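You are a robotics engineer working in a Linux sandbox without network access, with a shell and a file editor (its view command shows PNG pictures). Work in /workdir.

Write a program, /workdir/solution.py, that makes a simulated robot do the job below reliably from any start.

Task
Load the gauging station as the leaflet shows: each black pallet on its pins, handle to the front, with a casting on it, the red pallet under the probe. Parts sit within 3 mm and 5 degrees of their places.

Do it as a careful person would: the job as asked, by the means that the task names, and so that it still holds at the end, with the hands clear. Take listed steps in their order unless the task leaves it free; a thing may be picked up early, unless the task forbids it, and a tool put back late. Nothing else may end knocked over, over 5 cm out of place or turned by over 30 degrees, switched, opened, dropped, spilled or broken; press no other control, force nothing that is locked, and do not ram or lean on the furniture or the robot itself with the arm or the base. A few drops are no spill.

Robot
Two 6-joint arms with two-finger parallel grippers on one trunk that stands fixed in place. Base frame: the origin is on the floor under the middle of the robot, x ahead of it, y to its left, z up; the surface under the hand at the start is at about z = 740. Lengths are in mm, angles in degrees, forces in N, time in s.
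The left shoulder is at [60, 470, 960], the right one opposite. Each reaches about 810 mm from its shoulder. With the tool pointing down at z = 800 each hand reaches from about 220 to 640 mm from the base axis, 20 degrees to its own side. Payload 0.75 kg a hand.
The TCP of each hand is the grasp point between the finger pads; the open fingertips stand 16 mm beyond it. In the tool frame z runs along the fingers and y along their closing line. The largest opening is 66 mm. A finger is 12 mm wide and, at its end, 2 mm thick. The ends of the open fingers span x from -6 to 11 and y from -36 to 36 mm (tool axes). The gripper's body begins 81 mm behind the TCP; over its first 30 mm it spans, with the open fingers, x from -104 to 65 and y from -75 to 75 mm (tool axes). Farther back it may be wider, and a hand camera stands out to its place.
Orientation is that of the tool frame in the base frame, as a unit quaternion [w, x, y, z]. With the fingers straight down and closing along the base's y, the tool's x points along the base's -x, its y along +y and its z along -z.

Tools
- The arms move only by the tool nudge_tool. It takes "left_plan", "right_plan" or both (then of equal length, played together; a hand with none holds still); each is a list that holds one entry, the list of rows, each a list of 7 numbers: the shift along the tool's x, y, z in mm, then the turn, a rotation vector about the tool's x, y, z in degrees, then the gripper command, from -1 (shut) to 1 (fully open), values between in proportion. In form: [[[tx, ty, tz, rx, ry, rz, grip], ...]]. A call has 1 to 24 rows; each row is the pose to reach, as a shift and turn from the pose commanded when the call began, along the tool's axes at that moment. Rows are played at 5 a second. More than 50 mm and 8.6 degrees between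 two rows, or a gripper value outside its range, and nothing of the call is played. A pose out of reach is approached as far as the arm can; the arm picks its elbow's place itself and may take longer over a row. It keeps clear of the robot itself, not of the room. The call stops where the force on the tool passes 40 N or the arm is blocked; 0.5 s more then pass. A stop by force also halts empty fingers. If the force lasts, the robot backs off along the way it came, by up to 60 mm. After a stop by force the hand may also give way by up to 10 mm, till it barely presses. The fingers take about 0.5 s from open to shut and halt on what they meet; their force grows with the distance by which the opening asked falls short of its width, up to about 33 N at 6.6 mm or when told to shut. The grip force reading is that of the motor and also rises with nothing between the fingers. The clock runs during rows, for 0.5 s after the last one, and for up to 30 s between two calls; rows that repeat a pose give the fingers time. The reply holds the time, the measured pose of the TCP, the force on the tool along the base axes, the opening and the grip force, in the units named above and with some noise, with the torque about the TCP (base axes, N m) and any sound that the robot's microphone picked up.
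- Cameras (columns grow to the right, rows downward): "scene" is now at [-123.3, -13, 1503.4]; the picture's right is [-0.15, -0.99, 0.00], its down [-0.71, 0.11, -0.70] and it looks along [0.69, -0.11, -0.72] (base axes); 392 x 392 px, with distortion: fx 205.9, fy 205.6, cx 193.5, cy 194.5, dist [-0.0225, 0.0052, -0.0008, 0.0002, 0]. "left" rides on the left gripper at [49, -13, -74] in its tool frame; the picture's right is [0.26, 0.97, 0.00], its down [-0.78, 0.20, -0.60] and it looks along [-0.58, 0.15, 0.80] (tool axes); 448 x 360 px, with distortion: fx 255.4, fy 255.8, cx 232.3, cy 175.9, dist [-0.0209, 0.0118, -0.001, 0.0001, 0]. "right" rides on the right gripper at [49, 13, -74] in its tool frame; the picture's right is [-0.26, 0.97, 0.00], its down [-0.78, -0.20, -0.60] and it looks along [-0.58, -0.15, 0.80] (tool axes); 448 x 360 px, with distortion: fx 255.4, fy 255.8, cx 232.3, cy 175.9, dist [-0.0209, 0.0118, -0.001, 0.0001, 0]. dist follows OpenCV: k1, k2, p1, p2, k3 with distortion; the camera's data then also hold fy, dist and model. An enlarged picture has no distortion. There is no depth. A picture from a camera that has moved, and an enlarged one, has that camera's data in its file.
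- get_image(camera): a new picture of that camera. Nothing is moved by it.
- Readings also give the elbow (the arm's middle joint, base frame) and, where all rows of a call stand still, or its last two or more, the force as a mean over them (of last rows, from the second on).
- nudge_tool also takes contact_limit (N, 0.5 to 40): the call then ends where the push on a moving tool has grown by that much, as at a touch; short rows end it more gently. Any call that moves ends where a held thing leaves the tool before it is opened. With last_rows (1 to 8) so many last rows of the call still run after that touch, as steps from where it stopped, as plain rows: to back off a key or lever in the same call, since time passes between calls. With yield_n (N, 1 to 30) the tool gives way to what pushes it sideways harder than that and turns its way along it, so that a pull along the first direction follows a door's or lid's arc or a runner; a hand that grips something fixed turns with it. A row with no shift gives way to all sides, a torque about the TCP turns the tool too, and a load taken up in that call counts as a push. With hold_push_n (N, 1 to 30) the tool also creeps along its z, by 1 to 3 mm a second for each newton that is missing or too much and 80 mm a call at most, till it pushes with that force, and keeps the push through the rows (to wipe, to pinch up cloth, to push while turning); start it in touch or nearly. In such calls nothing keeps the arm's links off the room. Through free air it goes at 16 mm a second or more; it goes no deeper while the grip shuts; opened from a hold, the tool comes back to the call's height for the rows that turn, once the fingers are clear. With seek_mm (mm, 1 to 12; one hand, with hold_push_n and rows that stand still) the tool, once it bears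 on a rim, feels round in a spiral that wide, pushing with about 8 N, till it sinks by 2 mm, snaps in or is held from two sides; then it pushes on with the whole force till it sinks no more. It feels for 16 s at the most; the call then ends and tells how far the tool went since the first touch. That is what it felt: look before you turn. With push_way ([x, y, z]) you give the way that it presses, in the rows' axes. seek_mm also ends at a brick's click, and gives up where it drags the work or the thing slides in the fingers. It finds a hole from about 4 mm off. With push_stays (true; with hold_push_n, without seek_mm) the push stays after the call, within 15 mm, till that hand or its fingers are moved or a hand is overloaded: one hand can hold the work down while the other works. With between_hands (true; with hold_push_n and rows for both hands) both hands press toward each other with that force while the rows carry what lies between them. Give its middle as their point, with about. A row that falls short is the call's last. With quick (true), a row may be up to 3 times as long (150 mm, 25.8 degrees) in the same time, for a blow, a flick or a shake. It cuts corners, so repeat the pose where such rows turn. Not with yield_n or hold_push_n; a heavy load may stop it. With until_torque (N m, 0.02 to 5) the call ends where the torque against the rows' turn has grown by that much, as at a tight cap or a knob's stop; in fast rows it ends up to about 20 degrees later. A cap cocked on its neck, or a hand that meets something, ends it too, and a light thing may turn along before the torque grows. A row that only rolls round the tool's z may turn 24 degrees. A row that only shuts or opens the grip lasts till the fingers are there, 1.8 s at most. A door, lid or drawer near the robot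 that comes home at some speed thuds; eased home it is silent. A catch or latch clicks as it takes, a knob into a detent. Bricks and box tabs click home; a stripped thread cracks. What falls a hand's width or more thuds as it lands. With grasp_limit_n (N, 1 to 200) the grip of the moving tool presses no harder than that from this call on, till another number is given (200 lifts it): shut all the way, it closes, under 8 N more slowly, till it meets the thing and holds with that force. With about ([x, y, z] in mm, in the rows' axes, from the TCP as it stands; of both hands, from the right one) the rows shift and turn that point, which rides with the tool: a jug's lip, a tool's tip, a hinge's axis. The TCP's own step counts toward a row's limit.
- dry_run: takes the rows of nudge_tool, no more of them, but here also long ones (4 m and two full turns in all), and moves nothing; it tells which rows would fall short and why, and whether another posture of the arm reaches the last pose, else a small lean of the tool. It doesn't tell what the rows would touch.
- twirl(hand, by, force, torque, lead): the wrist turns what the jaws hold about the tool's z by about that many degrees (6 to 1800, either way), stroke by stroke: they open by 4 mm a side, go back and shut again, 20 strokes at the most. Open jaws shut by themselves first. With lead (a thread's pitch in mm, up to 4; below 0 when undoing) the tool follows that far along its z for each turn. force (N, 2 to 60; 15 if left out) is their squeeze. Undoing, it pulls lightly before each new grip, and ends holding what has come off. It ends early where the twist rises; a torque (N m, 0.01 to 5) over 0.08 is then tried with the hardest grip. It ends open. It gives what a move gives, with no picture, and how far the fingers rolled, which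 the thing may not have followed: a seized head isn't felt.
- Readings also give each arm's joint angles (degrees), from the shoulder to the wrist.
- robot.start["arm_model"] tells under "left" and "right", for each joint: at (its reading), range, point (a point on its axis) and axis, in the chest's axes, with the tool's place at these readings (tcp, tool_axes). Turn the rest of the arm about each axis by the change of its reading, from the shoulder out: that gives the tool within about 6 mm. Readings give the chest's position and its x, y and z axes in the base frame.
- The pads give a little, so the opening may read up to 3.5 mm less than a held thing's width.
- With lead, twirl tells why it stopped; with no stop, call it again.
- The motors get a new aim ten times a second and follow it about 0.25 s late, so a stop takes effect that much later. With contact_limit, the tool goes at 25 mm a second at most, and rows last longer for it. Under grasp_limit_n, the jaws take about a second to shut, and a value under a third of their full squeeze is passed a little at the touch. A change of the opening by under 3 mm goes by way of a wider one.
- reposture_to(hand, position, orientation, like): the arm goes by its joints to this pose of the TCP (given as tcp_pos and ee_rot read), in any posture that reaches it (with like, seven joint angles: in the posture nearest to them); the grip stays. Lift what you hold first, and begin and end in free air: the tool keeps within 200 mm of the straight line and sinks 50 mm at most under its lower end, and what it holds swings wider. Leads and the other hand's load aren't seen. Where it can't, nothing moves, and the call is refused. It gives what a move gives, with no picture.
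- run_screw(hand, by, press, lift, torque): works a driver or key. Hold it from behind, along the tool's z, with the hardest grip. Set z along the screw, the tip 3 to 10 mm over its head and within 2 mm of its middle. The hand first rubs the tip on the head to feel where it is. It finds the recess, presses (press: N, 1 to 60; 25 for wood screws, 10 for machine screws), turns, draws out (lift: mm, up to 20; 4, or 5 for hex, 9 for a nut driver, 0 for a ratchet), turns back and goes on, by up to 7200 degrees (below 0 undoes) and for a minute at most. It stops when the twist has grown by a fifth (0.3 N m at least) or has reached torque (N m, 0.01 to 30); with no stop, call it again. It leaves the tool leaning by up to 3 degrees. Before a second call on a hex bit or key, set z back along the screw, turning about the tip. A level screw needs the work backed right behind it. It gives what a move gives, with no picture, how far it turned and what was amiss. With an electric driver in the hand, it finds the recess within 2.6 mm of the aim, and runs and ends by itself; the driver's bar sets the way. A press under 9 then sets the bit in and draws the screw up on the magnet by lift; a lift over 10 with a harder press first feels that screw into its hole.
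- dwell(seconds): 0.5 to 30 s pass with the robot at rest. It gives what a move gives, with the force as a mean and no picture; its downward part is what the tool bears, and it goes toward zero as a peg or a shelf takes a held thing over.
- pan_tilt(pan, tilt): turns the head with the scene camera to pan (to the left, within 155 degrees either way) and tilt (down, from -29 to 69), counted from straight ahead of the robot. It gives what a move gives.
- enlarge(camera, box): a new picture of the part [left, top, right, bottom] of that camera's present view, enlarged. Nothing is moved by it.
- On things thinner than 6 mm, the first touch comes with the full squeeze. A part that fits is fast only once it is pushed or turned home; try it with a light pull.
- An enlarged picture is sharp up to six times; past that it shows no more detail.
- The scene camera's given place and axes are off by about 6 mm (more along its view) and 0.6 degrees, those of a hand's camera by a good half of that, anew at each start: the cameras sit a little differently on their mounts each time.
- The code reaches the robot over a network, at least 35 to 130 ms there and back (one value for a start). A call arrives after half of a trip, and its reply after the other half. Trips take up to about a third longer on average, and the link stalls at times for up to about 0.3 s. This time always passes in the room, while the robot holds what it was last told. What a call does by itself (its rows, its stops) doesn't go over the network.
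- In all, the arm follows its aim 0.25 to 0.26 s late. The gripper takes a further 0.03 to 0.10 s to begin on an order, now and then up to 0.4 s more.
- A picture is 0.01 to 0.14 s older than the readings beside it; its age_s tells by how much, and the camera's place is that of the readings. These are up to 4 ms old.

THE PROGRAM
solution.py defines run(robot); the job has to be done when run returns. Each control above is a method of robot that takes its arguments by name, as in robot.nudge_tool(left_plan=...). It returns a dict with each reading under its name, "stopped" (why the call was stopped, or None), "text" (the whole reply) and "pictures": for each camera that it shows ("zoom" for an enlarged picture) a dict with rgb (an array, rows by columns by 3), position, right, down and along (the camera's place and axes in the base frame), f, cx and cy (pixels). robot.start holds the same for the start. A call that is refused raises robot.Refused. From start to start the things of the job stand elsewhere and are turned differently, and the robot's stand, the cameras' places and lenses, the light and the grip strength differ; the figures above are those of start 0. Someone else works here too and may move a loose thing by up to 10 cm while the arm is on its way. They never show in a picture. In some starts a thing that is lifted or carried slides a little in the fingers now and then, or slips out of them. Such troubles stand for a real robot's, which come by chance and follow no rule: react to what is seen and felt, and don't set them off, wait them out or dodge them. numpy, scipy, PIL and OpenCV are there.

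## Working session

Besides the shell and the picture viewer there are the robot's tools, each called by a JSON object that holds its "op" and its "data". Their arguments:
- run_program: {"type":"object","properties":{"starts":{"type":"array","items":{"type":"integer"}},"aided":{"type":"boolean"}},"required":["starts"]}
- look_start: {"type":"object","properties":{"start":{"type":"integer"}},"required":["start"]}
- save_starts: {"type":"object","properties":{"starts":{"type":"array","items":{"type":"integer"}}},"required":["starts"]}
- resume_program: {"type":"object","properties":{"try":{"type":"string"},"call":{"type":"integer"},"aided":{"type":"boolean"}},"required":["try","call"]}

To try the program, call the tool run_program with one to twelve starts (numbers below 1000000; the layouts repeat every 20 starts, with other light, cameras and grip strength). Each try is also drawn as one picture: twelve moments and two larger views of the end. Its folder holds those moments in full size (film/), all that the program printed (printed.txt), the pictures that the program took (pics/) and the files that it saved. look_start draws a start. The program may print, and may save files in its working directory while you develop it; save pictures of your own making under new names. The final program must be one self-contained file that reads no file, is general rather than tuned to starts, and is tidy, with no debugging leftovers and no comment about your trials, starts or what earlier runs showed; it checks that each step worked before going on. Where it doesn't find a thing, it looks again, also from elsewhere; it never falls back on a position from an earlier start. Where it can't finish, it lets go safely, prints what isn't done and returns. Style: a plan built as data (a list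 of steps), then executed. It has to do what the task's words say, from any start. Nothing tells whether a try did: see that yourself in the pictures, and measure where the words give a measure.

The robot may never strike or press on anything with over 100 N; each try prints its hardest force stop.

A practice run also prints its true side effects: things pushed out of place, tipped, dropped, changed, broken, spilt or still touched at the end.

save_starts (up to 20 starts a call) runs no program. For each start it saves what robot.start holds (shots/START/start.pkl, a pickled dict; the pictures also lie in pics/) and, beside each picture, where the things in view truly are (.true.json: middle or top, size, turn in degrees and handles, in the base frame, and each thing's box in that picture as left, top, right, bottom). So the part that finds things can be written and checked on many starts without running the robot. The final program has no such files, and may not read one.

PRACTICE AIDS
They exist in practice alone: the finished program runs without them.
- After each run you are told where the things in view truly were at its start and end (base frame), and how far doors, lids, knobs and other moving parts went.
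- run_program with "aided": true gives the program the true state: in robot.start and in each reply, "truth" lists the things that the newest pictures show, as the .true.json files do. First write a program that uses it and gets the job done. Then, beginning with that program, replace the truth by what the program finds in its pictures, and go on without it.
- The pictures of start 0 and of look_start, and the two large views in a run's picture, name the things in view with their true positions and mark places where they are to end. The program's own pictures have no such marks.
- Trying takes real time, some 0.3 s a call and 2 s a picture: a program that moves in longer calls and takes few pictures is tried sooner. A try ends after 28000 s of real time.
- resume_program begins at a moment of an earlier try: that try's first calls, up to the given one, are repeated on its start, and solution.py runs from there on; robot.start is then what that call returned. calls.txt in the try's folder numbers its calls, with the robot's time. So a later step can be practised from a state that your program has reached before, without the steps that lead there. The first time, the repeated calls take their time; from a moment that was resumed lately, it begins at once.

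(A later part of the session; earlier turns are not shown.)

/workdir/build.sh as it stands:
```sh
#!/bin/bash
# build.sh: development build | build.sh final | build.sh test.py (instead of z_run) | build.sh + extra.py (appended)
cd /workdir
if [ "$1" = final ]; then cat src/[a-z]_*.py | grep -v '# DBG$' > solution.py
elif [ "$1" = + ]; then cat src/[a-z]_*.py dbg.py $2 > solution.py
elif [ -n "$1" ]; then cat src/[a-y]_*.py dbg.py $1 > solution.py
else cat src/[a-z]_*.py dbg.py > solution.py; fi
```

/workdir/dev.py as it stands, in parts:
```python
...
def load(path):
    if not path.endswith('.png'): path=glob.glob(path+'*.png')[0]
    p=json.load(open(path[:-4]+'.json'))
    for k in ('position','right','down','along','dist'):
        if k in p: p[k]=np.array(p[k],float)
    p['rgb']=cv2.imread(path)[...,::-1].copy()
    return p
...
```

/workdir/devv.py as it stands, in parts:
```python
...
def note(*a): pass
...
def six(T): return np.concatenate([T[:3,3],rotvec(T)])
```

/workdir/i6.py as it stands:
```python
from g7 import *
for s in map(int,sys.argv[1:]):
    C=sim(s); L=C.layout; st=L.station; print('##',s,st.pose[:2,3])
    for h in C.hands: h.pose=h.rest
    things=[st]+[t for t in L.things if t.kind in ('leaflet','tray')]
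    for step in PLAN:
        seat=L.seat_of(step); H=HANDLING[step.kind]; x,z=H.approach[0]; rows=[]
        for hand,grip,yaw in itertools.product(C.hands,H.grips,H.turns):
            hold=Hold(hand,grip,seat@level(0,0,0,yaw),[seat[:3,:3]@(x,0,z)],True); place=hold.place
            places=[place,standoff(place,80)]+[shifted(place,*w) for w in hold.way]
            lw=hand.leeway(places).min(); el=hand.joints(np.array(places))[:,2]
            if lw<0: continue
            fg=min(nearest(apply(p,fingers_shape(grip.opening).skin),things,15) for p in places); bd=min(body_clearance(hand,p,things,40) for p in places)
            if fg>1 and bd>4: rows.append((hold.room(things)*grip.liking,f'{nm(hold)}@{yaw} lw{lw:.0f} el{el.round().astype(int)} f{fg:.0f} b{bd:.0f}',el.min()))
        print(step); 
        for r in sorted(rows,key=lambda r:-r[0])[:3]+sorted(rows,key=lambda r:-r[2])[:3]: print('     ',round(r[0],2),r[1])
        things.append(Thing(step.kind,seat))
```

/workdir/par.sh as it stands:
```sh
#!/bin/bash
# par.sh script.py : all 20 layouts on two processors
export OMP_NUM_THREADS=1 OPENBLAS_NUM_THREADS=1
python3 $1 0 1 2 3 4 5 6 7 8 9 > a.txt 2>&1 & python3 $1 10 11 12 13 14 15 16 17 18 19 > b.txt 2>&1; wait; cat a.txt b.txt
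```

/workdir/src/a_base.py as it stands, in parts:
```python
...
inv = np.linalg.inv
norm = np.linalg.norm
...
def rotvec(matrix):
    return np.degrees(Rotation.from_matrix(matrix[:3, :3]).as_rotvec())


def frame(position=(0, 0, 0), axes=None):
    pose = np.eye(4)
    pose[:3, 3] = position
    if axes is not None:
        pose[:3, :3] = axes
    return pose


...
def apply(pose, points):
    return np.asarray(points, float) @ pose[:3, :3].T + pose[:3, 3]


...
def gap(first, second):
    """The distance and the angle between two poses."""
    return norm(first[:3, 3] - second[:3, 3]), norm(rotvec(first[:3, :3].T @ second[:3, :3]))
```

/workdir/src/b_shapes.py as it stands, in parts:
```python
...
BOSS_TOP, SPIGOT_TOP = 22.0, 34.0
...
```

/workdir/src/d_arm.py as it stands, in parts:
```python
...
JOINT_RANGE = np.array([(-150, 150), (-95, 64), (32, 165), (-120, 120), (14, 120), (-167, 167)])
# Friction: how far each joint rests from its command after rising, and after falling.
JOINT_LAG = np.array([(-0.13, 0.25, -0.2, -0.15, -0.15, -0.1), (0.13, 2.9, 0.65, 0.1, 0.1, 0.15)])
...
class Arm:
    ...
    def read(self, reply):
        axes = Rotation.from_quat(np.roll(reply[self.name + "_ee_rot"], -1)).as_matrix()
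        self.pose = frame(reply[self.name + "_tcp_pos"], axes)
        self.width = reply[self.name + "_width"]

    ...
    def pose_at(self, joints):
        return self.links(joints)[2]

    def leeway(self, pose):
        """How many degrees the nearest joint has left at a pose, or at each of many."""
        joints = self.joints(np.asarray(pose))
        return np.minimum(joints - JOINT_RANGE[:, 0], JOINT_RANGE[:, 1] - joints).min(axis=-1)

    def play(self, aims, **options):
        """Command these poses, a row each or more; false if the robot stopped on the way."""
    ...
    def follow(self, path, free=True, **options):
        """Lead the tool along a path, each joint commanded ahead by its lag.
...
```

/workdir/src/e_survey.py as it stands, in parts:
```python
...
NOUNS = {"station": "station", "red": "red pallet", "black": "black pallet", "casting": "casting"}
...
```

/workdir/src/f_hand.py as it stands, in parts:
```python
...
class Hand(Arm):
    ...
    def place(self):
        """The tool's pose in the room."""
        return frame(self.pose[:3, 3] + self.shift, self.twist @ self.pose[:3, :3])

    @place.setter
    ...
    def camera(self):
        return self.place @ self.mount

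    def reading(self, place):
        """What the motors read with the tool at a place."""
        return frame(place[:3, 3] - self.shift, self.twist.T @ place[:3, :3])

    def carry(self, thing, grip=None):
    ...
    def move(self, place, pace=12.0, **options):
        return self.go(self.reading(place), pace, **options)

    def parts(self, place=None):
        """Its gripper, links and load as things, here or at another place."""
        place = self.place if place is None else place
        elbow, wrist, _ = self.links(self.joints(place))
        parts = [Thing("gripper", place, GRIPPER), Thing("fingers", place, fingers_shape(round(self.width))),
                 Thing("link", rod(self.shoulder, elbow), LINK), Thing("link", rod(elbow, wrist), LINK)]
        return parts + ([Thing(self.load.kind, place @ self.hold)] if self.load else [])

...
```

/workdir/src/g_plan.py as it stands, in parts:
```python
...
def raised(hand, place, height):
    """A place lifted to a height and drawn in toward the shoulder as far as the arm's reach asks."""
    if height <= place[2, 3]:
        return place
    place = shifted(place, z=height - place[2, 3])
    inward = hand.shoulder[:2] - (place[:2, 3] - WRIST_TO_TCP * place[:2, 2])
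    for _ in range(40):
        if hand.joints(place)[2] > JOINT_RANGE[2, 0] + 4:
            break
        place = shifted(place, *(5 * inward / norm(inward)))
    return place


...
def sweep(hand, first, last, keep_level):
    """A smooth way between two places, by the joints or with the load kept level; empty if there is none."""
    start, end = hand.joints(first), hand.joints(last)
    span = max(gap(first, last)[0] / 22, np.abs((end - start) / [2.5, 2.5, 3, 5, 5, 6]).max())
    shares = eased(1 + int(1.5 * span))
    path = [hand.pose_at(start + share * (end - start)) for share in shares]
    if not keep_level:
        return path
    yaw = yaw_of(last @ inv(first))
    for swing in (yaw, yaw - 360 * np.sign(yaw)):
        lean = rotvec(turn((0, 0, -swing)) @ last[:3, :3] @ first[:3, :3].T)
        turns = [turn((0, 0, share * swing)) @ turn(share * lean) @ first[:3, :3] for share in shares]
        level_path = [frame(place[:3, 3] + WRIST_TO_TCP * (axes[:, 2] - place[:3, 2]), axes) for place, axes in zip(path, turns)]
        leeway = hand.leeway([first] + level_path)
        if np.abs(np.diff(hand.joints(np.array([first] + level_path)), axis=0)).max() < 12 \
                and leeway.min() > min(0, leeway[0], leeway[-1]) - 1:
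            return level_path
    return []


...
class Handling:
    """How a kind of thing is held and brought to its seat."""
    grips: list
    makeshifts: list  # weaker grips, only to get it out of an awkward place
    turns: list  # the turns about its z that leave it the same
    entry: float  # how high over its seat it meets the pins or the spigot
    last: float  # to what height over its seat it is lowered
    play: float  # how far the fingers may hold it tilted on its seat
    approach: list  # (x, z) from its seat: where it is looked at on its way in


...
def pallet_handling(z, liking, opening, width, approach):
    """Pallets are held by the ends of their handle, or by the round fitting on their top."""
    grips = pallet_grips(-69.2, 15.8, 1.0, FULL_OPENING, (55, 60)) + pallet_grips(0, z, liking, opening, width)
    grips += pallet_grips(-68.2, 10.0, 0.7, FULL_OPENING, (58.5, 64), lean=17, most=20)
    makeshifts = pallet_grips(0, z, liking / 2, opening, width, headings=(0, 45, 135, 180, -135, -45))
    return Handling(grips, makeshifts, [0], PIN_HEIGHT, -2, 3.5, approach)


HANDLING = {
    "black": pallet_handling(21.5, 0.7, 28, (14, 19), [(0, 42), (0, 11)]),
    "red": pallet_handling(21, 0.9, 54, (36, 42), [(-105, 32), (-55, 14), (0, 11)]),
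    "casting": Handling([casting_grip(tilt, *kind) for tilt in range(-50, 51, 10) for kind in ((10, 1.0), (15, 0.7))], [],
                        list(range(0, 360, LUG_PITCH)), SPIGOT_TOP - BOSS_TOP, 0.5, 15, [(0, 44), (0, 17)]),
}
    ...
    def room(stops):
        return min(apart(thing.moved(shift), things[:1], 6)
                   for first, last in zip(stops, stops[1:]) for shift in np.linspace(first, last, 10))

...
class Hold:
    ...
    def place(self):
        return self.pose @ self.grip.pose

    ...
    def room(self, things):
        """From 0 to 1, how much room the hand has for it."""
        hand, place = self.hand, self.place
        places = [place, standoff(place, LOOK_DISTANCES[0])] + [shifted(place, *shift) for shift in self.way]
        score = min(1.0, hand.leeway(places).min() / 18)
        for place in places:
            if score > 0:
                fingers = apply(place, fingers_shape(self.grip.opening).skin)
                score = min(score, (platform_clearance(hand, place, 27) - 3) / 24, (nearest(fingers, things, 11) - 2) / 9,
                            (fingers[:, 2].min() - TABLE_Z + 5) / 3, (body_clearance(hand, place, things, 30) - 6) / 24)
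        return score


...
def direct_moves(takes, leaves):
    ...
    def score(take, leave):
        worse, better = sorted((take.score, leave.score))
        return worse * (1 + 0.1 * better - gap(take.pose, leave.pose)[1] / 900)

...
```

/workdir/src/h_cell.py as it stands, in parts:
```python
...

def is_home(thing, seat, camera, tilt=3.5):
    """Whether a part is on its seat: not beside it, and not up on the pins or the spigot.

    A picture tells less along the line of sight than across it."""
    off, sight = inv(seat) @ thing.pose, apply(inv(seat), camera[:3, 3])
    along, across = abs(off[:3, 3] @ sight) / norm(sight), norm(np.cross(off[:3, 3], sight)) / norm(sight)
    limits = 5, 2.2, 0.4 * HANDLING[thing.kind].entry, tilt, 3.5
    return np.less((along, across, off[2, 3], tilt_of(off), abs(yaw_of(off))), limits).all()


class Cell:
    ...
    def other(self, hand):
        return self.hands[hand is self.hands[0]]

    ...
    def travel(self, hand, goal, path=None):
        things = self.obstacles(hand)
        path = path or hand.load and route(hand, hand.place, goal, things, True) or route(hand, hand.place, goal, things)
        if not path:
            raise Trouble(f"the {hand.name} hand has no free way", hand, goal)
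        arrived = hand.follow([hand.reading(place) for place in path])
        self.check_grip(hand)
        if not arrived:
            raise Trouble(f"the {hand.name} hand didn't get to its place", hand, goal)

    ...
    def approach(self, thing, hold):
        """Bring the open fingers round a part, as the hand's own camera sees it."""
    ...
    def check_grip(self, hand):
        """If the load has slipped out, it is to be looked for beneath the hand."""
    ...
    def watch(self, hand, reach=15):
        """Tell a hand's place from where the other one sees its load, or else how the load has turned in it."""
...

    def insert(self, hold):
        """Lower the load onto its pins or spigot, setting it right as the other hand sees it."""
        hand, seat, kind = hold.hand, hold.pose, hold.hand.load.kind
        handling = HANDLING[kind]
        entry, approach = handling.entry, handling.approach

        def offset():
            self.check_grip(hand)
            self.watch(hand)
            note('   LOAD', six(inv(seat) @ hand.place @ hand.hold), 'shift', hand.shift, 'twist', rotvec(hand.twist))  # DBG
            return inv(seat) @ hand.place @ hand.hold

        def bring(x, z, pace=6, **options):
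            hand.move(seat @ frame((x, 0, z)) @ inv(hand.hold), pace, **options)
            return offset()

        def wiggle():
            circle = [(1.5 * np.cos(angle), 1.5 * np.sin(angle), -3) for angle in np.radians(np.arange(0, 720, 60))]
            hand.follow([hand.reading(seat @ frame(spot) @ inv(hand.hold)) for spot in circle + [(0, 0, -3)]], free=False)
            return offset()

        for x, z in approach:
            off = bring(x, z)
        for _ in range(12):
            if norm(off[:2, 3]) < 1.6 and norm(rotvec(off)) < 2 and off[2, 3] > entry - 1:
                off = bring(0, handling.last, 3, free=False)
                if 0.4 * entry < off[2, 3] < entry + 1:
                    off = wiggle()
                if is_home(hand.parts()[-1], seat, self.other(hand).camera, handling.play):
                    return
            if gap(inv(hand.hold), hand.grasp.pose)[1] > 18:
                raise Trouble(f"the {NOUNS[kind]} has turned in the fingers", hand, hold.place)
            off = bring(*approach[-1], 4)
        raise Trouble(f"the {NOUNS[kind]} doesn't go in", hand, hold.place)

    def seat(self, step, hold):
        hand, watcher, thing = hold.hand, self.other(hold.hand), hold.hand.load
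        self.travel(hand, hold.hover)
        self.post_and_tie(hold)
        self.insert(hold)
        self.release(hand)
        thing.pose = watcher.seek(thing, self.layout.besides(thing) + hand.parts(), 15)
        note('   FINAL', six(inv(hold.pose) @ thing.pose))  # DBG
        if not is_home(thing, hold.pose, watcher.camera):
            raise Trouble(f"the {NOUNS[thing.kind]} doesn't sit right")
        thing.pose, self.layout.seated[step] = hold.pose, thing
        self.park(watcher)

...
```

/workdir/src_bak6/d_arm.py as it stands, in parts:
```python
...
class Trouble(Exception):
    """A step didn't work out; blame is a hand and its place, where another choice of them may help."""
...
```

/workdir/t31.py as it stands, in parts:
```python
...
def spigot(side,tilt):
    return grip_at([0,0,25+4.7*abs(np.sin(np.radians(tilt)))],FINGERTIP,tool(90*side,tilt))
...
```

```bash
cd /workdir && python3 - <<'E'
import re
def sub(path, old, new, n=1):
    s=open(path).read(); assert s.count(old)>=1, (path, old); 
    if n==1: assert s.count(old)==1, (path, old, s.count(old))
    open(path,'w').write(s.replace(old,new))

sub('src/d_arm.py','''    def leeway(self, pose):
        """How many degrees the nearest joint has left at a pose, or at each of many."""
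        joints = self.joints(np.asarray(pose))
        return np.minimum(joints - JOINT_RANGE[:, 0], JOINT_RANGE[:, 1] - joints).min(axis=-1)

''','')
sub('src/f_hand.py','''        """The tool's pose in the room."""
        return frame(self.pose[:3, 3] + self.shift, self.twist @ self.pose[:3, :3])
''','''        """The tool's pose in the room."""
        return self.in_room(self.pose)
''')
sub('src/f_hand.py','''    def reading(self, place):
        """What the motors read with the tool at a place."""
        return frame(place[:3, 3] - self.shift, self.twist.T @ place[:3, :3])
''','''    def in_room(self, pose):
        """Where the tool is when the motors read a pose."""
        return frame(pose[:3, 3] + self.shift, self.twist @ pose[:3, :3])

    def reading(self, place):
        """What the motors read with the tool at a place, or at each of many."""
        pose = np.array(place)
        pose[..., :3, 3] -= self.shift
        pose[..., :3, :3] = self.twist.T @ pose[..., :3, :3]
        return pose

    def angles(self, place):
        return self.joints(self.reading(place))

    def leeway(self, place):
        """How many degrees the nearest joint has left at a place, or at each of many."""
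        angles = self.angles(place)
        return np.minimum(angles - JOINT_RANGE[:, 0], JOINT_RANGE[:, 1] - angles).min(axis=-1)
''')
sub('src/g_plan.py','if hand.joints(place)[2] > JOINT_RANGE[2, 0] + 4:','if hand.angles(place)[2] > JOINT_RANGE[2, 0] + 4:')
sub('src/g_plan.py','start, end = hand.joints(first), hand.joints(last)','start, end = hand.angles(first), hand.angles(last)')
sub('src/g_plan.py','path = [hand.pose_at(start + share * (end - start)) for share in shares]','path = [hand.in_room(hand.pose_at(start + share * (end - start))) for share in shares]')
sub('src/g_plan.py','np.diff(hand.joints(np.array([first] + level_path)), axis=0)','np.diff(hand.angles([first] + level_path), axis=0)')
sub('src/g_plan.py','    play: float  # how far the fingers may hold it tilted on its seat','    play: tuple  # how high and how tilted it may be when it is let go')
sub('src/g_plan.py','PIN_HEIGHT, -2, 3.5, approach)','PIN_HEIGHT, -2, (0, 3.5), approach)')
sub('src/g_plan.py','SPIGOT_TOP - BOSS_TOP, 0.5, 15, [','SPIGOT_TOP - BOSS_TOP, 0.5, (6.5, 16), [')
sub('src/h_cell.py','''def is_home(thing, seat, camera, tilt=3.5):
    """Whether a part is on its seat: not beside it, and not up on the pins or the spigot.

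    A picture tells less along the line of sight than across it."""
    off, sight = inv(seat) @ thing.pose, apply(inv(seat), camera[:3, 3])
''','''def is_home(thing, seat, camera, above=0.0, tilt=3.5):
    """Whether a part is on its seat, or no more than that far above: not beside it, and not up on the pins or the spigot.

    A picture tells less along the line of sight than across it."""
    off, sight = inv(seat) @ thing.pose, apply(inv(seat), camera[:3, 3])
    off[2, 3] -= np.clip(off[2, 3], 0, above)
''')
s=open('src/h_cell.py').read()
a=s.index('    def insert(self, hold):'); b=s.index('    def seat(self, step, hold):')
s=s[:a]+'''    def insert(self, hold):
        """Lower the load onto its pins or spigot, setting it right as the other hand sees it."""
        hand, seat, kind = hold.hand, hold.pose, hold.hand.load.kind
        handling, aim = HANDLING[kind], np.zeros(2)

        def goal(x, y, z):
            return seat @ frame((aim[0] + x, aim[1] + y, z)) @ inv(hand.hold)

        def offset():
            self.check_grip(hand)
            self.watch(hand)
            note('   LOAD', six(inv(seat) @ hand.place @ hand.hold), 'shift', hand.shift, 'twist', rotvec(hand.twist), 'el', hand.joints(hand.pose)[2].round(), 'aim', aim)  # DBG
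            return inv(seat) @ hand.place @ hand.hold

        def bring(x, z, pace=6, **options):
            if hand.angles(goal(x, 0, z))[2] < STRETCHED:
                raise Trouble(f"the {hand.name} hand can't reach the seat that way", hand, hold.place)
            hand.move(goal(x, 0, z), pace, **options)
            return offset()

        def wiggle():
            circle = [(1.5 * np.cos(angle), 1.5 * np.sin(angle)) for angle in np.radians(np.arange(0, 720, 60))]
            hand.follow(hand.reading([goal(x, y, handling.last - 1) for x, y in circle + [(0, 0)]]), free=False)
            return offset()

        def is_in():
            return is_home(hand.parts()[-1], seat, self.other(hand).camera, *handling.play)

        for x, z in handling.approach:
            off = bring(x, z)
        for _ in range(12):
            if is_in() or norm(off[:2, 3] - aim) < 1.6 and norm(rotvec(off)) < 2:
                off = bring(0, handling.last, 3, free=False)
                if not is_in():  # it has drifted on its way down
                    aim = np.clip(aim - 0.7 * off[:2, 3], -2.5, 2.5)
                    if off[2, 3] < handling.entry + 1:
                        wiggle()
                if is_in():
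                    return
            if gap(inv(hand.hold), hand.grasp.pose)[1] > 18:
                raise Trouble(f"the {NOUNS[kind]} has turned in the fingers", hand, hold.place)
            off = bring(*handling.approach[-1], 4)
        raise Trouble(f"the {NOUNS[kind]} doesn't go in", hand, hold.place)

'''+s[b:]
s=s.replace('arrived = hand.follow([hand.reading(place) for place in path])','arrived = hand.follow(hand.reading(path))')
open('src/h_cell.py','w').write(s)
sub('src/d_arm.py','# Friction: how far','STRETCHED = 25.0  # an elbow that is bent less than this can\'t be steered finely\n# Friction: how far')
E
./build.sh; cat devv.py | head -30; python3 i6.py 14 17
```

```text
import json,glob,pickle,os,time
def note(*a): pass
def debug(*a,**k): pass
def keep_seek(*a): pass
def keep_search(*a): pass
LOG=[]; MOVES=[]
for f in sorted(glob.glob('/workdir/src/[a-y]_*.py')): exec(compile(open(f).read(),f,'exec'))
from dev import load,mont
from explib import q2R
np.set_printoptions(precision=2,suppress=True,linewidth=200)
def draw(view,items,k=2):
    im=cv2.resize(np.clip(view.rgb[...,::-1],0,255).astype(np.uint8),None,fx=k,fy=k,interpolation=cv2.INTER_CUBIC)
    for it in items:
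        shape,pose=it[:2]; screens=it[2] if len(it)>2 else ()
        e,px,n=edge_image(view,visible_edges(shape,pose,screens),pose)
        if not len(e): continue
        m,s=nearest_steps(view,e,px,n,2)
        for u,nn,mm,ss in zip(px,n,m,s):
            t=np.array([nn[1],-nn[0]])*1.2
            cv2.line(im,tuple((((u-t+.5)*k-.5)*16).round().astype(int)),tuple((((u+t+.5)*k-.5)*16).round().astype(int)),(0,255,0) if ss>0.008 and abs(mm)<1.3 else (255,0,255),1,cv2.LINE_AA,4)
    return im
def six(T): return np.concatenate([T[:3,3],rotvec(T)])
## 14 [561.34 -17.62]
black pallet in the right nest
      0.96 r-69/10@0 lw19 el[65 59 62] f15 b40
      0.92 r-69/20@0 lw23 el[73 70 71] f15 b37
      0.82 r-69/0@0 lw15 el[56 47 52] f15 b32
      0.63 r-73/20L@0 lw18 el[89 90 88] f15 b37
      0.16 r-69/40@0 lw25 el[85 86 84] f15 b11
      0.09 r-72/10L@0 lw26 el[84 83 82] f15 b9
black pallet in the middle nest
      0.68 r-69/40@0 lw16 el[68 70 66] f15 b25
      0.67 r-69/30@0 lw14 el[59 60 57] f15 b37
      0.65 r-69/30@0 lw13 el[58 58 55] f15 b30
      0.09 r-69/50@0 lw16 el[74 78 73] f15 b9
      0.68 r-69/40@0 lw16 el[68 70 66] f15 b25
      0.64 r-72/20L@0 lw18 el[68 70 66] f15 b40
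black pallet in the left nest
      0.92 l-69/-20@0 lw19 el[65 63 63] f15 b40
      0.92 l-69/-20@0 lw19 el[67 64 64] f15 b40
      0.88 l-69/-30@0 lw21 el[74 73 71] f15 b40
      0.8 l-69/-50@0 lw21 el[85 88 84] f15 b40
      0.8 l-69/-50@0 lw22 el[84 87 84] f15 b40
      0.64 l-72/-20L@0 lw20 el[84 85 82] f15 b40
casting in the right nest
      0.68 r6/-20@180 lw15 el[57 55 53] f9 b40
      0.68 r-1/20@0 lw14 el[55 52 51] f9 b40
      0.61 r-2/30@0 lw19 el[67 68 64] f8 b39
      -0.06 r-5/50@60 lw12 el[88 94 87] f1 b4
      0.05 r-5/50@60 lw12 el[88 94 87] f6 b8
      0.55 r9/-50@180 lw22 el[83 89 83] f9 b26
casting in the middle nest
      0.35 r8/-40@240 lw14 el[62 68 59] f8 b25
      0.28 r7/-30@240 lw8 el[46 50 42] f10 b38
      0.28 r9/-50@180 lw7 el[53 60 52] f9 b26
      -0.06 l-5/50@300 lw9 el[61 72 60] f1 b5
      0.08 l-5/50@300 lw10 el[61 71 60] f6 b10
      0.17 r8/-40@240 lw14 el[62 68 60] f4 b20
casting in the left nest
      0.61 l-2/30@0 lw13 el[56 57 53] f8 b39
      0.61 l7/-30@180 lw14 el[58 59 55] f8 b40
      0.57 l8/-40@180 lw17 el[68 71 66] f8 b36
      0.07 l9/-50@120 lw9 el[84 91 83] f3 b34
      0.2 l9/-50@120 lw10 el[84 91 83] f5 b39
      -0.06 l-5/50@300 lw10 el[83 90 82] f1 b34
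red pallet under the probe
      0.09 r-73/17L@0 lw19 el[77 74 78] f15 b9
      0.04 r-73/-10L@0 lw25 el[89 88 90] f15 b8
      0.04 r-72/10L@0 lw12 el[62 56 64] f15 b7
      0.04 r-73/-20L@0 lw12 el[ 99 101 100] f15 b7
      0.04 r-73/-10L@0 lw25 el[89 88 90] f15 b8
      0.09 r-73/17L@0 lw19 el[77 74 78] f15 b9
## 17 [611.31  76.95]
black pallet in the right nest
      0.36 r-73/20L@0 lw10 el[52 55 49] f15 b37
      0.16 r-69/40@0 lw6 el[48 52 46] f15 b11
      0.08 r-72/10L@0 lw2 el[39 39 34] f15 b9
      0.36 r-73/20L@0 lw10 el[52 55 49] f15 b37
      0.16 r-69/40@0 lw6 el[48 52 46] f15 b11
      0.04 l-69/-50@0 lw1 el[43 52 42] f15 b16
black pallet in the middle nest
      0.64 l-73/-20L@0 lw18 el[67 69 65] f15 b40
      0.64 l-72/-20L@0 lw19 el[69 70 66] f15 b40
      0.62 l-69/-40@0 lw13 el[63 65 62] f15 b40
      0.33 l-69/-50@0 lw13 el[68 71 68] f15 b16
      0.59 l-69/-50@0 lw13 el[68 71 67] f15 b26
      0.64 l-72/-20L@0 lw19 el[69 70 66] f15 b40
black pallet in the left nest
      0.92 l-69/-10@0 lw17 el[61 55 58] f15 b40
      0.92 l-69/-20@0 lw20 el[67 64 65] f15 b40
      0.92 l-69/-20@0 lw20 el[68 65 66] f15 b40
      0.64 l-72/-20L@0 lw21 el[87 87 85] f15 b40
      0.64 l-73/-20L@0 lw21 el[86 87 84] f15 b40
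      0.8 l-69/-50@0 lw19 el[80 81 80] f15 b40
casting in the right nest
      0.09 r-4/40@60 lw2 el[38 48 35] f3 b19
      0.06 r-4/40@60 lw2 el[38 48 34] f8 b19
      0.05 r-5/50@60 lw8 el[54 64 52] f6 b8
      -0.06 r-5/50@60 lw7 el[54 65 52] f1 b4
      0.05 r-5/50@60 lw8 el[54 64 52] f6 b8
      0.09 r-4/40@60 lw2 el[38 48 35] f3 b19
casting in the middle nest
      0.4 l9/-50@180 lw10 el[59 67 58] f9 b26
      0.35 l-4/40@300 lw11 el[56 62 53] f8 b23
      0.35 l8/-40@120 lw12 el[58 63 55] f8 b25
      -0.06 l-5/50@300 lw14 el[66 75 65] f1 b5
      0.08 l-5/50@300 lw14 el[66 74 65] f6 b10
      0.4 l9/-50@180 lw10 el[59 67 58] f9 b26
casting in the left nest
      0.67 l6/-20@180 lw13 el[54 52 50] f9 b40
      0.62 l-1/20@0 lw12 el[51 49 47] f9 b40
      0.61 l-2/30@0 lw18 el[65 67 63] f8 b39
      0.55 l9/-50@180 lw15 el[84 90 83] f9 b26
      0.45 l9/-50@180 lw15 el[84 90 83] f14 b31
      -0.04 l-5/50@0 lw15 el[83 89 82] f9 b5
red pallet under the probe
      0.09 r-73/17L@0 lw3 el[45 42 56] f15 b9
      0.04 r-73/-10L@0 lw12 el[63 64 72] f15 b8
      0.04 r-73/-20L@0 lw18 el[76 80 84] f15 b7
      0.04 r-73/-20L@0 lw18 el[76 80 84] f15 b7
      0.04 r-73/-10L@0 lw12 el[63 64 72] f15 b8
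      0.09 r-73/17L@0 lw3 el[45 42 56] f15 b9
```

```bash
cd /workdir && grep -E "=====|move|LOAD|FINAL|TROUBLE|RETRY|TURNED" runs/051_start314/dbg.txt | cut -c1-150 | sed -n 18,75p; cat dbg.py
```

```text
   LOAD [ 0.44  1.42 10.87  0.14  0.08  0.44] shift [ 2.54 -5.11 -2.03] twist [-0.07  4.37  1.11]
   LOAD [ 0.6  -0.44  1.02  0.17 -0.12  0.2 ] shift [ 3.33 -5.09 -1.82] twist [0.14 4.28 1.43]
   FINAL [ 0.29 -0.27  1.03  0.12 -0.32  0.19]
===== casting in the right nest 380 call 156
move casting right 1.01 raw 0.79 grip z [-0.34  0.   -0.94] at 6.0 seat from [ 392.97 -238.17  744.      0.      0.     25.95]
   LOAD [-0.31 -1.07 41.64  0.1  -0.51  0.3 ] shift [-2.79 -9.43  1.1 ] twist [-3.46 -0.5   0.41]
   LOAD [ 0.59 -0.69 17.54 -0.21 -0.17  0.2 ] shift [-2.9  -8.9   1.26] twist [-3.29 -0.26  0.39]
   LOAD [-0.13 -0.14  1.6  -0.03  0.07  0.23] shift [-2.65 -8.8   1.1 ] twist [-3.29 -0.38  0.68]
   FINAL [ 0.01  0.1   0.18 -0.03  0.01 -0.  ]
===== casting in the middle nest 471 call 195
move casting right 0.77 raw 0.85 grip z [ 0.5   0.   -0.87] at -2.0 seat from [ 388.19 -134.13  744.      0.      0.    -27.09]
   LOAD [-0.16 -1.01 49.49 -0.11 -0.05 -0.07] shift [ -4.41 -10.28  -4.42] twist [ 0.67 -2.15 -2.06]
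   LOAD [-0.42  0.56  7.12  0.14 -2.05  0.3 ] shift [ -4.75 -10.16  -4.59] twist [ 2.75 -3.45 -1.77]
   LOAD [-2.18 -1.52 13.56 -0.28  0.18 -0.34] shift [ -4.   -11.58  -4.74] twist [ 2.65 -3.64 -2.09]
   LOAD [ 1.44 -1.41 28.16 -0.54 -0.97 -0.42] shift [ -4.97 -11.68  -5.5 ] twist [ 2.73 -3.63 -2.38]
   LOAD [-0.18  0.4  17.96 -0.03 -1.32  0.55] shift [ -5.11 -12.2   -3.61] twist [ 4.07 -4.27 -2.23]
   LOAD [ 3.03 -1.78 25.05 -1.2  -2.33  0.42] shift [-1.44 -9.4   9.53] twist [ 5.31 -6.03 -1.7 ]
   TURNED [ 3.08  2.1   5.54  4.52 -8.1   1.84]
   LOAD [ 0.2   1.27 20.93 -3.32 -8.93 -4.06] shift [-1.44 -9.4   9.53] twist [ 5.31 -6.03 -1.7 ]
   LOAD [-33.91  12.83  10.5    0.12  -0.02  -0.72] shift [ 0.47 -8.09  9.14] twist [ 5.3  -5.79 -2.25]
   LOAD [-34.9   11.48  10.09  -1.56   2.37   0.05] shift [ 0.76 -7.39  9.82] twist [ 2.4  -5.85 -2.03]
   LOAD [-27.72  10.72  13.29  -0.08  -0.32   0.1 ] shift [ 0.18 -8.52  8.53] twist [ 2.38 -5.72 -2.03]
   LOAD [-26.91  10.22  11.33  -0.58  -4.14  -1.13] shift [-0.9  -9.45  9.72] twist [ 5.67 -8.05 -3.18]
   TURNED [ 2.23  1.55  5.82  4.59 -9.14  1.88]
   LOAD [-38.85  14.95  18.78  -0.5   -1.93  -0.07] shift [-0.9  -9.45  9.72] twist [ 5.67 -8.05 -3.18]
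TROUBLE the left hand doesn't see the casting
move casting right 0.44 raw 1.0 grip z [ 0.5   0.   -0.87] at -2.0 [ 369.03 -364.54] from [515.19 -59.37 857.98  -0.19   1.17  59.72]
===== casting in the middle nest 690 call 258
move casting right 0.81 raw 0.85 grip z [-0.5   0.   -0.87] at 7.0 seat from [ 363.9  -348.97  744.      0.      0.    -22.45]
TROUBLE the casting has slipped out of the fingers
===== casting in the middle nest 725 call 278
move casting right 0.82 raw 0.85 grip z [-0.5   0.   -0.87] at 7.0 seat from [ 365.7  -347.36  744.      0.      0.    -23.52]
   LOAD [ 0.52  1.86 38.36 -0.6   0.3   0.35] shift [-3.2  -8.86 -4.78] twist [-1.67  0.2   0.12]
   LOAD [ 1.83 -0.32 15.84 -0.1  -0.33  0.39] shift [-3.37 -8.78 -4.83] twist [-1.69  0.08  0.37]
   LOAD [-0.4  -0.45 18.58 -0.16  0.1  -0.  ] shift [-3.36 -8.77 -4.55] twist [-1.58  0.26  0.33]
   LOAD [ 0.39  0.06  2.6  -0.03 -5.56 -0.09] shift [-3.21 -8.53 -3.71] twist [-6.6   3.08  0.28]
   FINAL [ 0.34  0.26 -0.15 -0.02  0.56 -0.25]
===== casting in the left nest 828 call 319
move casting left 0.69 raw 0.58 grip z [ 0.5   0.   -0.87] at -2.0 seat from [393.84 -39.17 744.     0.     0.    15.77]
   LOAD [-0.63 -0.14 40.78  0.19  0.03 -0.42] shift [-3.35  5.31 -3.73] twist [-1.83  3.63  3.29]
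   LOAD [-0.04  0.37 16.63  0.15  0.22  0.23] shift [-2.8   5.31 -3.37] twist [-1.77  3.6   3.51]
   LOAD [ 0.72  0.18  8.08 -0.1   4.57  0.1 ] shift [-2.56  6.52 -3.  ] twist [-1.48  8.79  3.65]
   TURNED [-2.38  1.71  0.01  0.01 11.06 -0.96]
   LOAD [-0.73 -0.01  3.09 -1.04 10.68  0.94] shift [-2.56  6.52 -3.  ] twist [-1.48  8.79  3.65]
   LOAD [ 4.37  4.85 17.84 -0.18 -0.79  1.22] shift [-0.5  11.95 -5.49] twist [-1.21  8.44  4.65]
   LOAD [-0.73 -1.21 17.05 -0.08  0.1  -0.07] shift [-0.14 11.45 -5.02] twist [-1.1   8.5   4.68]
   LOAD [-0.6   0.81  1.47 -1.56 -0.14 -0.94] shift [-0.42 11.9  -3.99] twist [-2.41  8.33  3.74]
   FINAL [-0.56 -0.01 -0.59  0.16 -0.14 -0.17]
===== red pallet under the probe 940 call 366
move red right 0.53 raw 0.55 grip z [ 0.29  0.   -0.96] at -73.0 seat from [ 558.86 -472.95  740.      0.      0.    -32.04]
   LOAD [-105.17    1.23   30.48    0.19   -0.01   -0.18] shift [-2.7  -8.38 -2.82] twist [-1.04  1.22  0.07]
   LOAD [-55.25  -0.74  12.98  -0.22  -0.28   0.22] shift [-1.78 -8.94 -3.23] twist [-1.03  1.03  0.51]
   LOAD [-0.18 -0.06 12.61 -0.36  0.2  -0.33] shift [-2.42 -9.2  -3.19] twist [-1.26  0.75  0.17]
   LOAD [ 0.31 -0.53  5.59  0.96 -1.81  0.6 ] shift [-3.12 -8.98 -2.24] twist [0.38 2.18 1.04]
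   LOAD [ 0.22 -0.56  0.84  0.09 -0.82  0.33] shift [-2.69 -9.2  -1.79] twist [1.02 2.51 1.27]
   FINAL [ 0.44 -0.68 -0.21  0.12  0.27  0.34]

# ---- development only
import os, pickle, time
T0=time.time(); LOG=[]; MOVES=[]; CALLS=[]
np.set_printoptions(precision=2,suppress=True,linewidth=200)
_N=[0]
def _draw(view,items,k=1.5):
    im=cv2.resize(np.clip(view.rgb[...,::-1],0,255).astype(np.uint8),None,fx=k,fy=k,interpolation=cv2.INTER_CUBIC)
    for it in items:
        shape,pose=it[:2]; screens=it[2] if len(it)>2 else ()
        e,px,n=edge_image(view,visible_edges(shape,pose,screens),pose)
        if not len(e): continue
        m,s=nearest_steps(view,e,px,n,2)
        for u,nn,mm,ss in zip(px,n,m,s):
            t=np.array([nn[1],-nn[0]])*1.2
            cv2.line(im,tuple((((u-t+.5)*k-.5)*16).round().astype(int)),tuple((((u+t+.5)*k-.5)*16).round().astype(int)),(0,255,0) if ss>0.008 and abs(mm)<1.3 else (255,0,255),1,cv2.LINE_AA,4)
    return im
def debug(name,view,items,*fits,k=1.5):
    _N[0]+=1
    im=_draw(view,items,k); txt=f'{_N[0]} {name} '+' '.join(f'{f.share:.2f}/{f.count}' for f in fits)
    cv2.putText(im,txt,(4,16),0,.55,(0,0,0),3); cv2.putText(im,txt,(4,16),0,.55,(0,255,255),1)
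    cv2.imwrite(f'd{_N[0]:03d}.jpg',im); note(txt)
_LOG=open('dbg.txt','w')
def note(*a): print(*a,file=_LOG,flush=True)
def six(T): return np.concatenate([T[:3,3],rotvec(T)])

SEEKS=[]; _SH={}
def keep_seek(views,kind,expected,screens,reach,best,shape):
    for sh,_,_ in screens: _SH[id(sh)]=[h.points for h in sh.hulls]
    SEEKS.append(dict(n=_N[0],edges=shape.edges.astype(np.float32) if kind not in SHAPES else None,views=[(v.pose[:3,3],v.f,v.centre) for v in views],kind=kind,expected=expected,screens=[(id(s),p,m) for s,p,m in screens],reach=reach,pose=best.pose,share=best.share,count=best.count))
class _Counting:
    def __init__(self, robot): self._r=robot; self.calls=0; self.start=robot.start; self.Refused=robot.Refused
    def __getattr__(self, name):
        f=getattr(self._r,name)
        def g(**k):
            self.calls+=1
            r=f(**k); CALLS.append((self.calls,name,k,{a:b for a,b in r.items() if a!='pictures'}))
            if r.get('stopped') or 'as far as the arm can' in r['text']: note('STOP call',self.calls,r['text'][:420].replace('\n',' | '))
            return r
        return g
if 'run' in globals():
    _run=run
    def run(robot):
        try: return _run(_Counting(robot))
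        finally: pickle.dump(CALLS, open('calls.pkl', 'wb')); pickle.dump((LOG,MOVES), open('log.pkl', 'wb')); pickle.dump((SEEKS,_SH), open('seeks.pkl', 'wb'))
def hand_hold(hold): return inv(hold.grip.pose)
_K=[0]
def keep_search(layout,view,before):
    if any(t.kind in PARTS for t in layout.doubted):
        _K[0]+=1; v=dict(view.__dict__,blurs={},rgb=np.clip(view.rgb,0,255).astype(np.uint8))
        pickle.dump(dict(view=v,things=[(t.kind,t.pose) for t in layout.things],doubted=[(t.kind,t.pose) for t in layout.doubted],before=[(t.pose) for t in before]),open(f'search{_K[0]:02d}.pkl','wb')); note('search kept',_K[0])
```

```bash
cd /workdir && sed -i 's|(body_clearance(hand, place, things, 30) - 6) / 24)|(body_clearance(hand, place, things, 24) - 5) / 19)|' src/g_plan.py && grep -n "body_clearance(hand, place, things, 24)" src/g_plan.py && ./build.sh && time ./par.sh g7.py
```

```text
220:                            (fingers[:, 2].min() - TABLE_Z + 5) / 3, (body_clearance(hand, place, things, 24) - 5) / 19)
0 34s b r-69/0:1.00 [x285/363 z855]/1.00 e347/54/136 | b l-69/0:1.00 [x339/339 z779]>[339 105] | b r-69/20:0.58 [x313/338 z844]/0.87 e347/54/156 | b l-69/20:0.92 [x519/519 z778]>[519 256] | b l-69/-30:0.88 [x455/517 z848]/0.81 e289/67/154 | c r1/10:0.95 [x349/383 z877]/0.77 e342/33/108 | c r-2/30:0.85 [x346/379 z871]/0.49 e345/43/82 | c l-4/40:0.60 [x362/398 z869]/0.38 e348/54/106 | r r0/0:0.90 [x491/491 z778]>[ 491 -464] | r r-73/17L:0.70 [x494/494 z792]/0.15 e379/35/102
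1 55s b r-69/10:0.85 [x246/246 z848]/0.46 e347/54/139 | b l-69/-40:0.84 [x262/262 z847]/0.84 e289/67/151 | b l-69/0:1.00 [x331/413 z849]/0.94 e347/54/155 | c r3/0:0.76 [x244/276 z881]/0.89 e345/43/120 | c r4/-10:0.85 [x237/268 z878]/0.70 e285/43/142 | c r3/0:0.99 [x269/270 z982]>[ 541 -468] | c r-1/20:0.90 [x454/460 z936]/0.46 e348/54/152 | r r-73/17L:0.70 [x347/420 z792]/0.15 e379/35/102
2 40s b r-69/0:1.00 [x324/352 z854]/1.00 e347/54/136 | b l-69/-40:0.44 [x318/322 z848]/0.46 e289/67/151 | b l-73/17L:0.70 [x424/510 z847]/0.61 e349/66/161 | c r3/0:1.00 [x307/343 z879]/0.89 e345/43/120 | c r-1/20:0.90 [x299/331 z874]/0.68 e348/54/67 | c l-1/20:0.50 [x295/327 z870]/0.40 e348/54/141 | r r-0/-10:0.80 [x507/533 z779]>[ 533 -476] | r r-73/17L:0.70 [x512/512 z792]/0.15 e379/35/102
3 35s b r-69/10:0.79 [x249/249 z849]/0.60 e347/54/139 | b l-69/-20:0.92 [x251/251 z847]/0.92 e349/66/165 | b l-69/0:1.00 [x335/409 z848]/1.00 e347/54/136 | c l7/-30:0.52 [x186/254 z869]/0.61 e348/54/122 | c l3/0:1.00 [x243/276 z870]/0.89 e345/43/138 | c l3/0:1.00 [x262/293 z872]/0.89 e345/43/121 | r r-72/20L:0.48 [x380/427 z797]/0.09 e331/33/137
4 61s b r-69/0:0.74 [x324/325 z982]/1.00 e347/54/136 | b l-69/-30:0.88 [x272/272 z848]/0.86 e289/67/151 | b l-69/0:1.00 [x325/399 z850]/1.00 e347/54/155 | c r3/0:0.74 [x246/279 z882]/0.89 e345/43/120 | c r4/-10:0.95 [x231/262 z877]/0.77 e342/33/118 | c r1/10:0.88 [x230/256 z889]>[ 331 -430] | c r-2/30:0.49 [x331/331 z963]/0.52 e350/67/145 | r r-69/0:1.00 [x539/539 z778]>[ 541 -549] | r r-73/17L:0.70 [x461/461 z792]/0.15 e379/35/103
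5 46s b r-69/0:0.89 [x271/309 z851]/0.64 e347/54/136 | b l-69/0:1.00 [x457/457 z844]/1.00 e347/54/144 | b l-69/-10:0.96 [x281/281 z847]/0.96 e347/54/146 | c r-4/40:0.26 [x229/260 z874]/0.57 e350/67/135 | c l1/10:0.91 [x251/286 z870]/0.77 e342/33/118 | c l3/0:1.00 [x246/281 z872]/0.89 e345/43/125 | r r-73/-10L:0.62 [x450/457 z792]/0.09 e400/33/135
6 40s b r-69/0:1.00 [x344/344 z778]>[ 344 -312] | b r-73/10L:0.67 [x299/343 z857]/0.42 e347/54/139 | b l-69/-20:0.92 [x319/360 z850]/0.92 e349/66/151 | b l-69/0:1.00 [x435/513 z847]/1.00 e347/54/134 | c r-4/40:0.56 [x359/393 z871]/0.38 e350/67/145 | c l-2/30:0.62 [x366/397 z871]/0.61 e418/54/71 | c l1/10:0.78 [x370/408 z871]/0.77 e342/33/107 | r r-73/17L:0.70 [x473/533 z793]/0.15 e400/33/135
7 48s b r-69/0:0.53 [x279/284 z850]/1.00 e347/54/136 | b l-69/-20:0.92 [x256/256 z846]/0.92 e349/66/165 | b l-69/0:1.00 [x348/430 z849]/1.00 e347/54/144 | c r3/0:0.84 [x258/293 z878]/0.89 e345/43/133 | c r1/10:0.83 [x248/281 z875]/0.66 e345/43/144 | c l1/10:0.80 [x245/277 z869]/0.66 e345/43/144 | r r-69/0:1.00 [x475/475 z778]>[ 481 -458] | r r-73/17L:0.70 [x461/461 z792]/0.15 e389/34/132
8 35s b r-73/17L:0.61 [x379/379 z852]/0.50 e347/54/137 | b l-69/-30:0.88 [x330/375 z847]/0.83 e349/66/162 | b l-69/-20:0.92 [x515/565 z845]/0.92 e347/54/149 | c r8/-40:0.67 [x369/406 z876]/0.50 e348/54/97 | c l8/-40:0.24 [x362/385 z869]/0.35 e288/55/145 | c l6/-20:0.77 [x372/372 z869]/0.68 e342/33/81 | r r-73/17L:0.70 [x507/507 z792]/0.15 e394/44/141
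9 41s b r-69/0:0.76 [x252/279 z876]/1.00 e347/54/136 | b l-69/-10:0.96 [x255/255 z849]/0.96 e349/66/147 | b l-69/0:1.00 [x382/456 z847]/1.00 e347/54/144 | c r4/-10:0.60 [x249/283 z874]/0.77 e342/33/118 | c r-1/20:0.67 [x255/291 z875]/0.43 e348/54/152 | c l3/0:1.00 [x273/273 z869]/0.89 e345/43/137 | r r-73/-10L:0.61 [x458/458 z792]/0.09 e394/44/137
10 30s b r-69/0:1.00 [x320/415 z779]>[ 415 -270] | b r-73/20L:0.64 [x305/414 z854]/0.45 e347/54/139 | b l-69/-30:0.88 [x364/410 z847]/0.60 e349/66/140 | b l-69/0:0.45 [x572/595 z846]/0.66 e414/42/149 | c r-4/40:0.39 [x376/406 z870]/0.10 e348/54/136 | c l-4/40:0.66 [x392/425 z871]/0.30 e348/54/78 | c l-1/20:0.77 [x413/452 z875]/0.64 e342/33/65 | r r0/0:0.88 [x535/535 z778]>[ 535 -360] | r r-73/17L:0.70 [x536/536 z792]/0.15 e394/44/136
11 35s b r-69/10:0.96 [x287/288 z847]/0.46 e347/54/139 | b l-69/-10:0.96 [x249/249 z848]/0.96 e349/66/137 | b l-69/0:1.00 [x330/418 z845]/1.00 e414/42/151 | c l1/10:0.52 [x249/282 z869]/0.66 e345/43/145 | c l3/0:1.00 [x255/290 z869]/0.89 e345/43/138 | c l3/0:1.00 [x274/274 z870]/0.89 e345/43/121 | r r-73/17L:0.61 [x370/459 z792]/0.15 e331/33/137
12 47s b r-69/10:0.96 [x253/253 z849]/0.46 e347/54/139 | b l-69/-10:0.96 [x286/286 z848]/0.96 e349/66/147 | b l-69/0:1.00 [x426/452 z846]/1.00 e417/54/148 | c r1/10:0.83 [x245/276 z879]/0.77 e282/34/120 | c r1/10:0.93 [x220/287 z882]>[ 306 -363] | c r-2/30:0.54 [x208/306 z922]/0.52 e350/67/145 | c l4/-10:0.39 [x274/314 z869]/0.77 e342/33/113 | r r-73/17L:0.70 [x363/437 z792]/0.15 e394/44/137
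13 36s b r-69/0:0.64 [x265/276 z850]/1.00 e347/54/136 | b l-69/-10:0.96 [x272/272 z848]/0.96 e347/54/153 | b l-69/0:1.00 [x327/402 z847]/1.00 e417/54/147 | c r1/10:0.95 [x251/285 z873]/0.77 e282/34/120 | c l1/10:0.59 [x242/274 z869]/0.44 e282/34/120 | c l3/0:1.00 [x240/271 z870]/0.89 e345/43/138 | r r-69/0:1.00 [x472/472 z778]>[ 480 -425] | r r-73/17L:0.70 [x460/460 z792]/0.15 e394/44/136
14 31s b r-69/0:1.00 [x368/369 z851]/0.82 e347/54/136 | b l-69/10:0.96 [x551/551 z778]>[551 242] | b l-69/-50:0.80 [x483/550 z846]/0.53 e289/67/151 | b l-69/-20:0.92 [x328/373 z848]/0.92 e349/66/150 | c r-1/20:0.89 [x359/395 z875]/0.68 e342/33/65 | c r-2/30:0.85 [x355/389 z872]/0.27 e350/67/144 | c l-1/20:0.58 [x366/397 z871]/0.46 e348/54/131 | r r-73/17L:0.56 [x505/561 z795]/0.15 e389/34/132
15 30s b r-69/0:1.00 [x301/349 z780]>[ 349 -124] | b l-72/-20L:0.54 [x350/350 z845]/0.64 e414/42/118 | b l-69/-10:0.93 [x496/508 z846]/0.96 e347/54/152 | b l-69/0:1.00 [x332/377 z857]/1.00 e414/42/154 | c l7/-30:0.81 [x292/365 z871]/0.28 e290/67/129 | c l-1/20:0.90 [x337/365 z871]/0.68 e342/33/66 | c l4/-10:0.95 [x343/373 z875]/0.77 e345/43/106 | r r0/10:0.86 [x498/498 z778]>[ 498 -364] | r r-73/17L:0.70 [x500/500 z792]/0.15 e404/43/131
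16 65s b r-69/0:0.80 [x351/352 z987]/1.00 e347/54/136 | b l-69/-20:0.92 [x248/248 z848]/0.92 e349/66/151 | b l-69/0:1.00 [x372/458 z846]/1.00 e417/54/148 | c r3/0:0.95 [x239/270 z879]/0.89 e345/43/134 | c r3/0:1.00 [x277/277 z849]>[ 421 -406] | c r-1/20:0.90 [x239/422 z921]/0.54 e348/54/100 | c l1/10:0.70 [x262/291 z869]/0.77 e342/33/118 | r r-73/17L:0.63 [x391/461 z792]/0.15 e389/34/132
17 51s b r-69/0:1.00 [x391/391 z778]>[ 391 -413] | b r-73/20L:0.64 [x383/392 z978]/0.36 e347/54/139 | b l-69/-30:0.88 [x357/398 z847]/0.58 e347/54/152 | b l-73/10L:0.64 [x570/601 z847]/0.67 e414/42/146 | c r-4/40:0.66 [x369/395 z876]/0.09 e348/54/136 | c l-2/30:0.22 [x412/412 z872]/0.08 e348/54/131 | c l-1/20:0.80 [x400/400 z871]/0.62 e342/33/65 | r r-73/-20L:0.64 [x549/601 z793]/0.08 e400/33/131
18 48s b r-69/0:0.66 [x309/309 z851]/1.00 e347/54/136 | b l-72/-10L:0.55 [x485/509 z848]/0.56 e349/66/155 | b l-69/-10:0.96 [x261/303 z854]/0.96 e349/66/137 | c r1/10:0.95 [x294/326 z875]/0.77 e342/33/118 | c r-2/30:0.85 [x306/341 z870]/0.46 e348/54/94 | c l-1/20:0.73 [x316/353 z869]/0.68 e348/54/67 | r r-69/0:1.00 [x431/431 z778]>[ 440 -477] | r r-73/17L:0.70 [x351/438 z792]/0.15 e389/34/132
19 34s b r-73/17L:0.70 [x311/405 z852]/0.58 e347/54/137 | b l-69/-30:0.88 [x371/374 z849]/0.83 e289/67/151 | b l-69/0:0.55 [x546/560 z845]/1.00 e347/54/137 | c r-4/40:0.80 [x321/348 z874]/0.57 e348/54/89 | c l8/-40:0.36 [x352/352 z870]/0.44 e350/67/114 | c l-1/20:0.90 [x362/362 z869]/0.68 e342/33/65 | r r-73/17L:0.57 [x549/561 z794]/0.15 e389/34/132
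real	7m16.036s
user	13m50.282s
sys	0m1.057s
```

```bash
cd /workdir && sed -i 's|return worse \* (1 + 0.1 \* better - gap(take.pose, leave.pose)\[1\] / 900)|return worse * better ** 0.3 * (1.1 - gap(take.pose, leave.pose)[1] / 900)|' src/g_plan.py && grep -n "better \*\*" src/g_plan.py && ./build.sh && (OMP_NUM_THREADS=1 python3 g7.py 10 14 > a.txt & OMP_NUM_THREADS=1 python3 g7.py 17 8 > b.txt; wait; cat a.txt b.txt)
```

```text
239:        return worse * better ** 0.3 * (1.1 - gap(take.pose, leave.pose)[1] / 900)
10 39s b r-69/0:1.00 [x320/415 z779]>[ 415 -270] | b r-73/20L:0.64 [x305/414 z854]/0.45 e347/54/139 | b l-69/-30:0.88 [x364/410 z847]/0.60 e349/66/140 | b l-69/20:0.92 [x565/565 z778]>[565 390] | b l-69/-10:0.96 [x499/564 z848]/0.95 e347/54/152 | c r-4/40:0.39 [x376/406 z870]/0.10 e348/54/136 | c l-4/40:0.66 [x392/425 z871]/0.30 e348/54/78 | c l-1/20:0.77 [x413/452 z875]/0.64 e342/33/65 | r r0/0:0.88 [x535/535 z778]>[ 535 -360] | r r-73/17L:0.70 [x536/536 z792]/0.15 e394/44/136
14 46s b r-69/0:1.00 [x368/369 z851]/0.82 e347/54/136 | b l-69/10:0.96 [x551/551 z778]>[551 242] | b l-69/-50:0.80 [x483/550 z846]/0.53 e289/67/151 | b l-69/-20:0.92 [x328/373 z848]/0.92 e349/66/150 | c r-1/20:0.89 [x359/395 z875]/0.68 e342/33/65 | c r-2/30:0.85 [x355/389 z872]/0.27 e350/67/144 | c l-1/20:0.58 [x366/397 z871]/0.46 e348/54/131 | r r-73/17L:0.56 [x505/561 z795]/0.15 e389/34/132
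17 54s b r-69/0:1.00 [x391/391 z778]>[ 391 -413] | b r-73/20L:0.64 [x383/392 z978]/0.36 e347/54/139 | b l-69/-30:0.88 [x357/398 z847]/0.58 e347/54/152 | b l-73/10L:0.64 [x570/601 z847]/0.67 e414/42/146 | c r-4/40:0.66 [x369/395 z876]/0.09 e348/54/136 | c l-2/30:0.22 [x412/412 z872]/0.08 e348/54/131 | c l-1/20:0.80 [x400/400 z871]/0.62 e342/33/65 | r r-73/-20L:0.64 [x549/601 z793]/0.08 e400/33/131
8 47s b r-73/17L:0.61 [x379/379 z852]/0.50 e347/54/137 | b l-69/-30:0.88 [x330/375 z847]/0.83 e349/66/162 | b l-69/-20:0.92 [x515/565 z845]/0.92 e347/54/149 | c r8/-40:0.67 [x369/406 z876]/0.50 e348/54/97 | c r-4/40:0.50 [x346/346 z806]>[346  96] | c l-2/30:0.70 [x340/370 z871]/0.27 e350/67/140 | c l4/-10:0.95 [x319/345 z874]/0.64 e348/54/125 | r r-73/17L:0.70 [x507/507 z792]/0.15 e394/44/141
```

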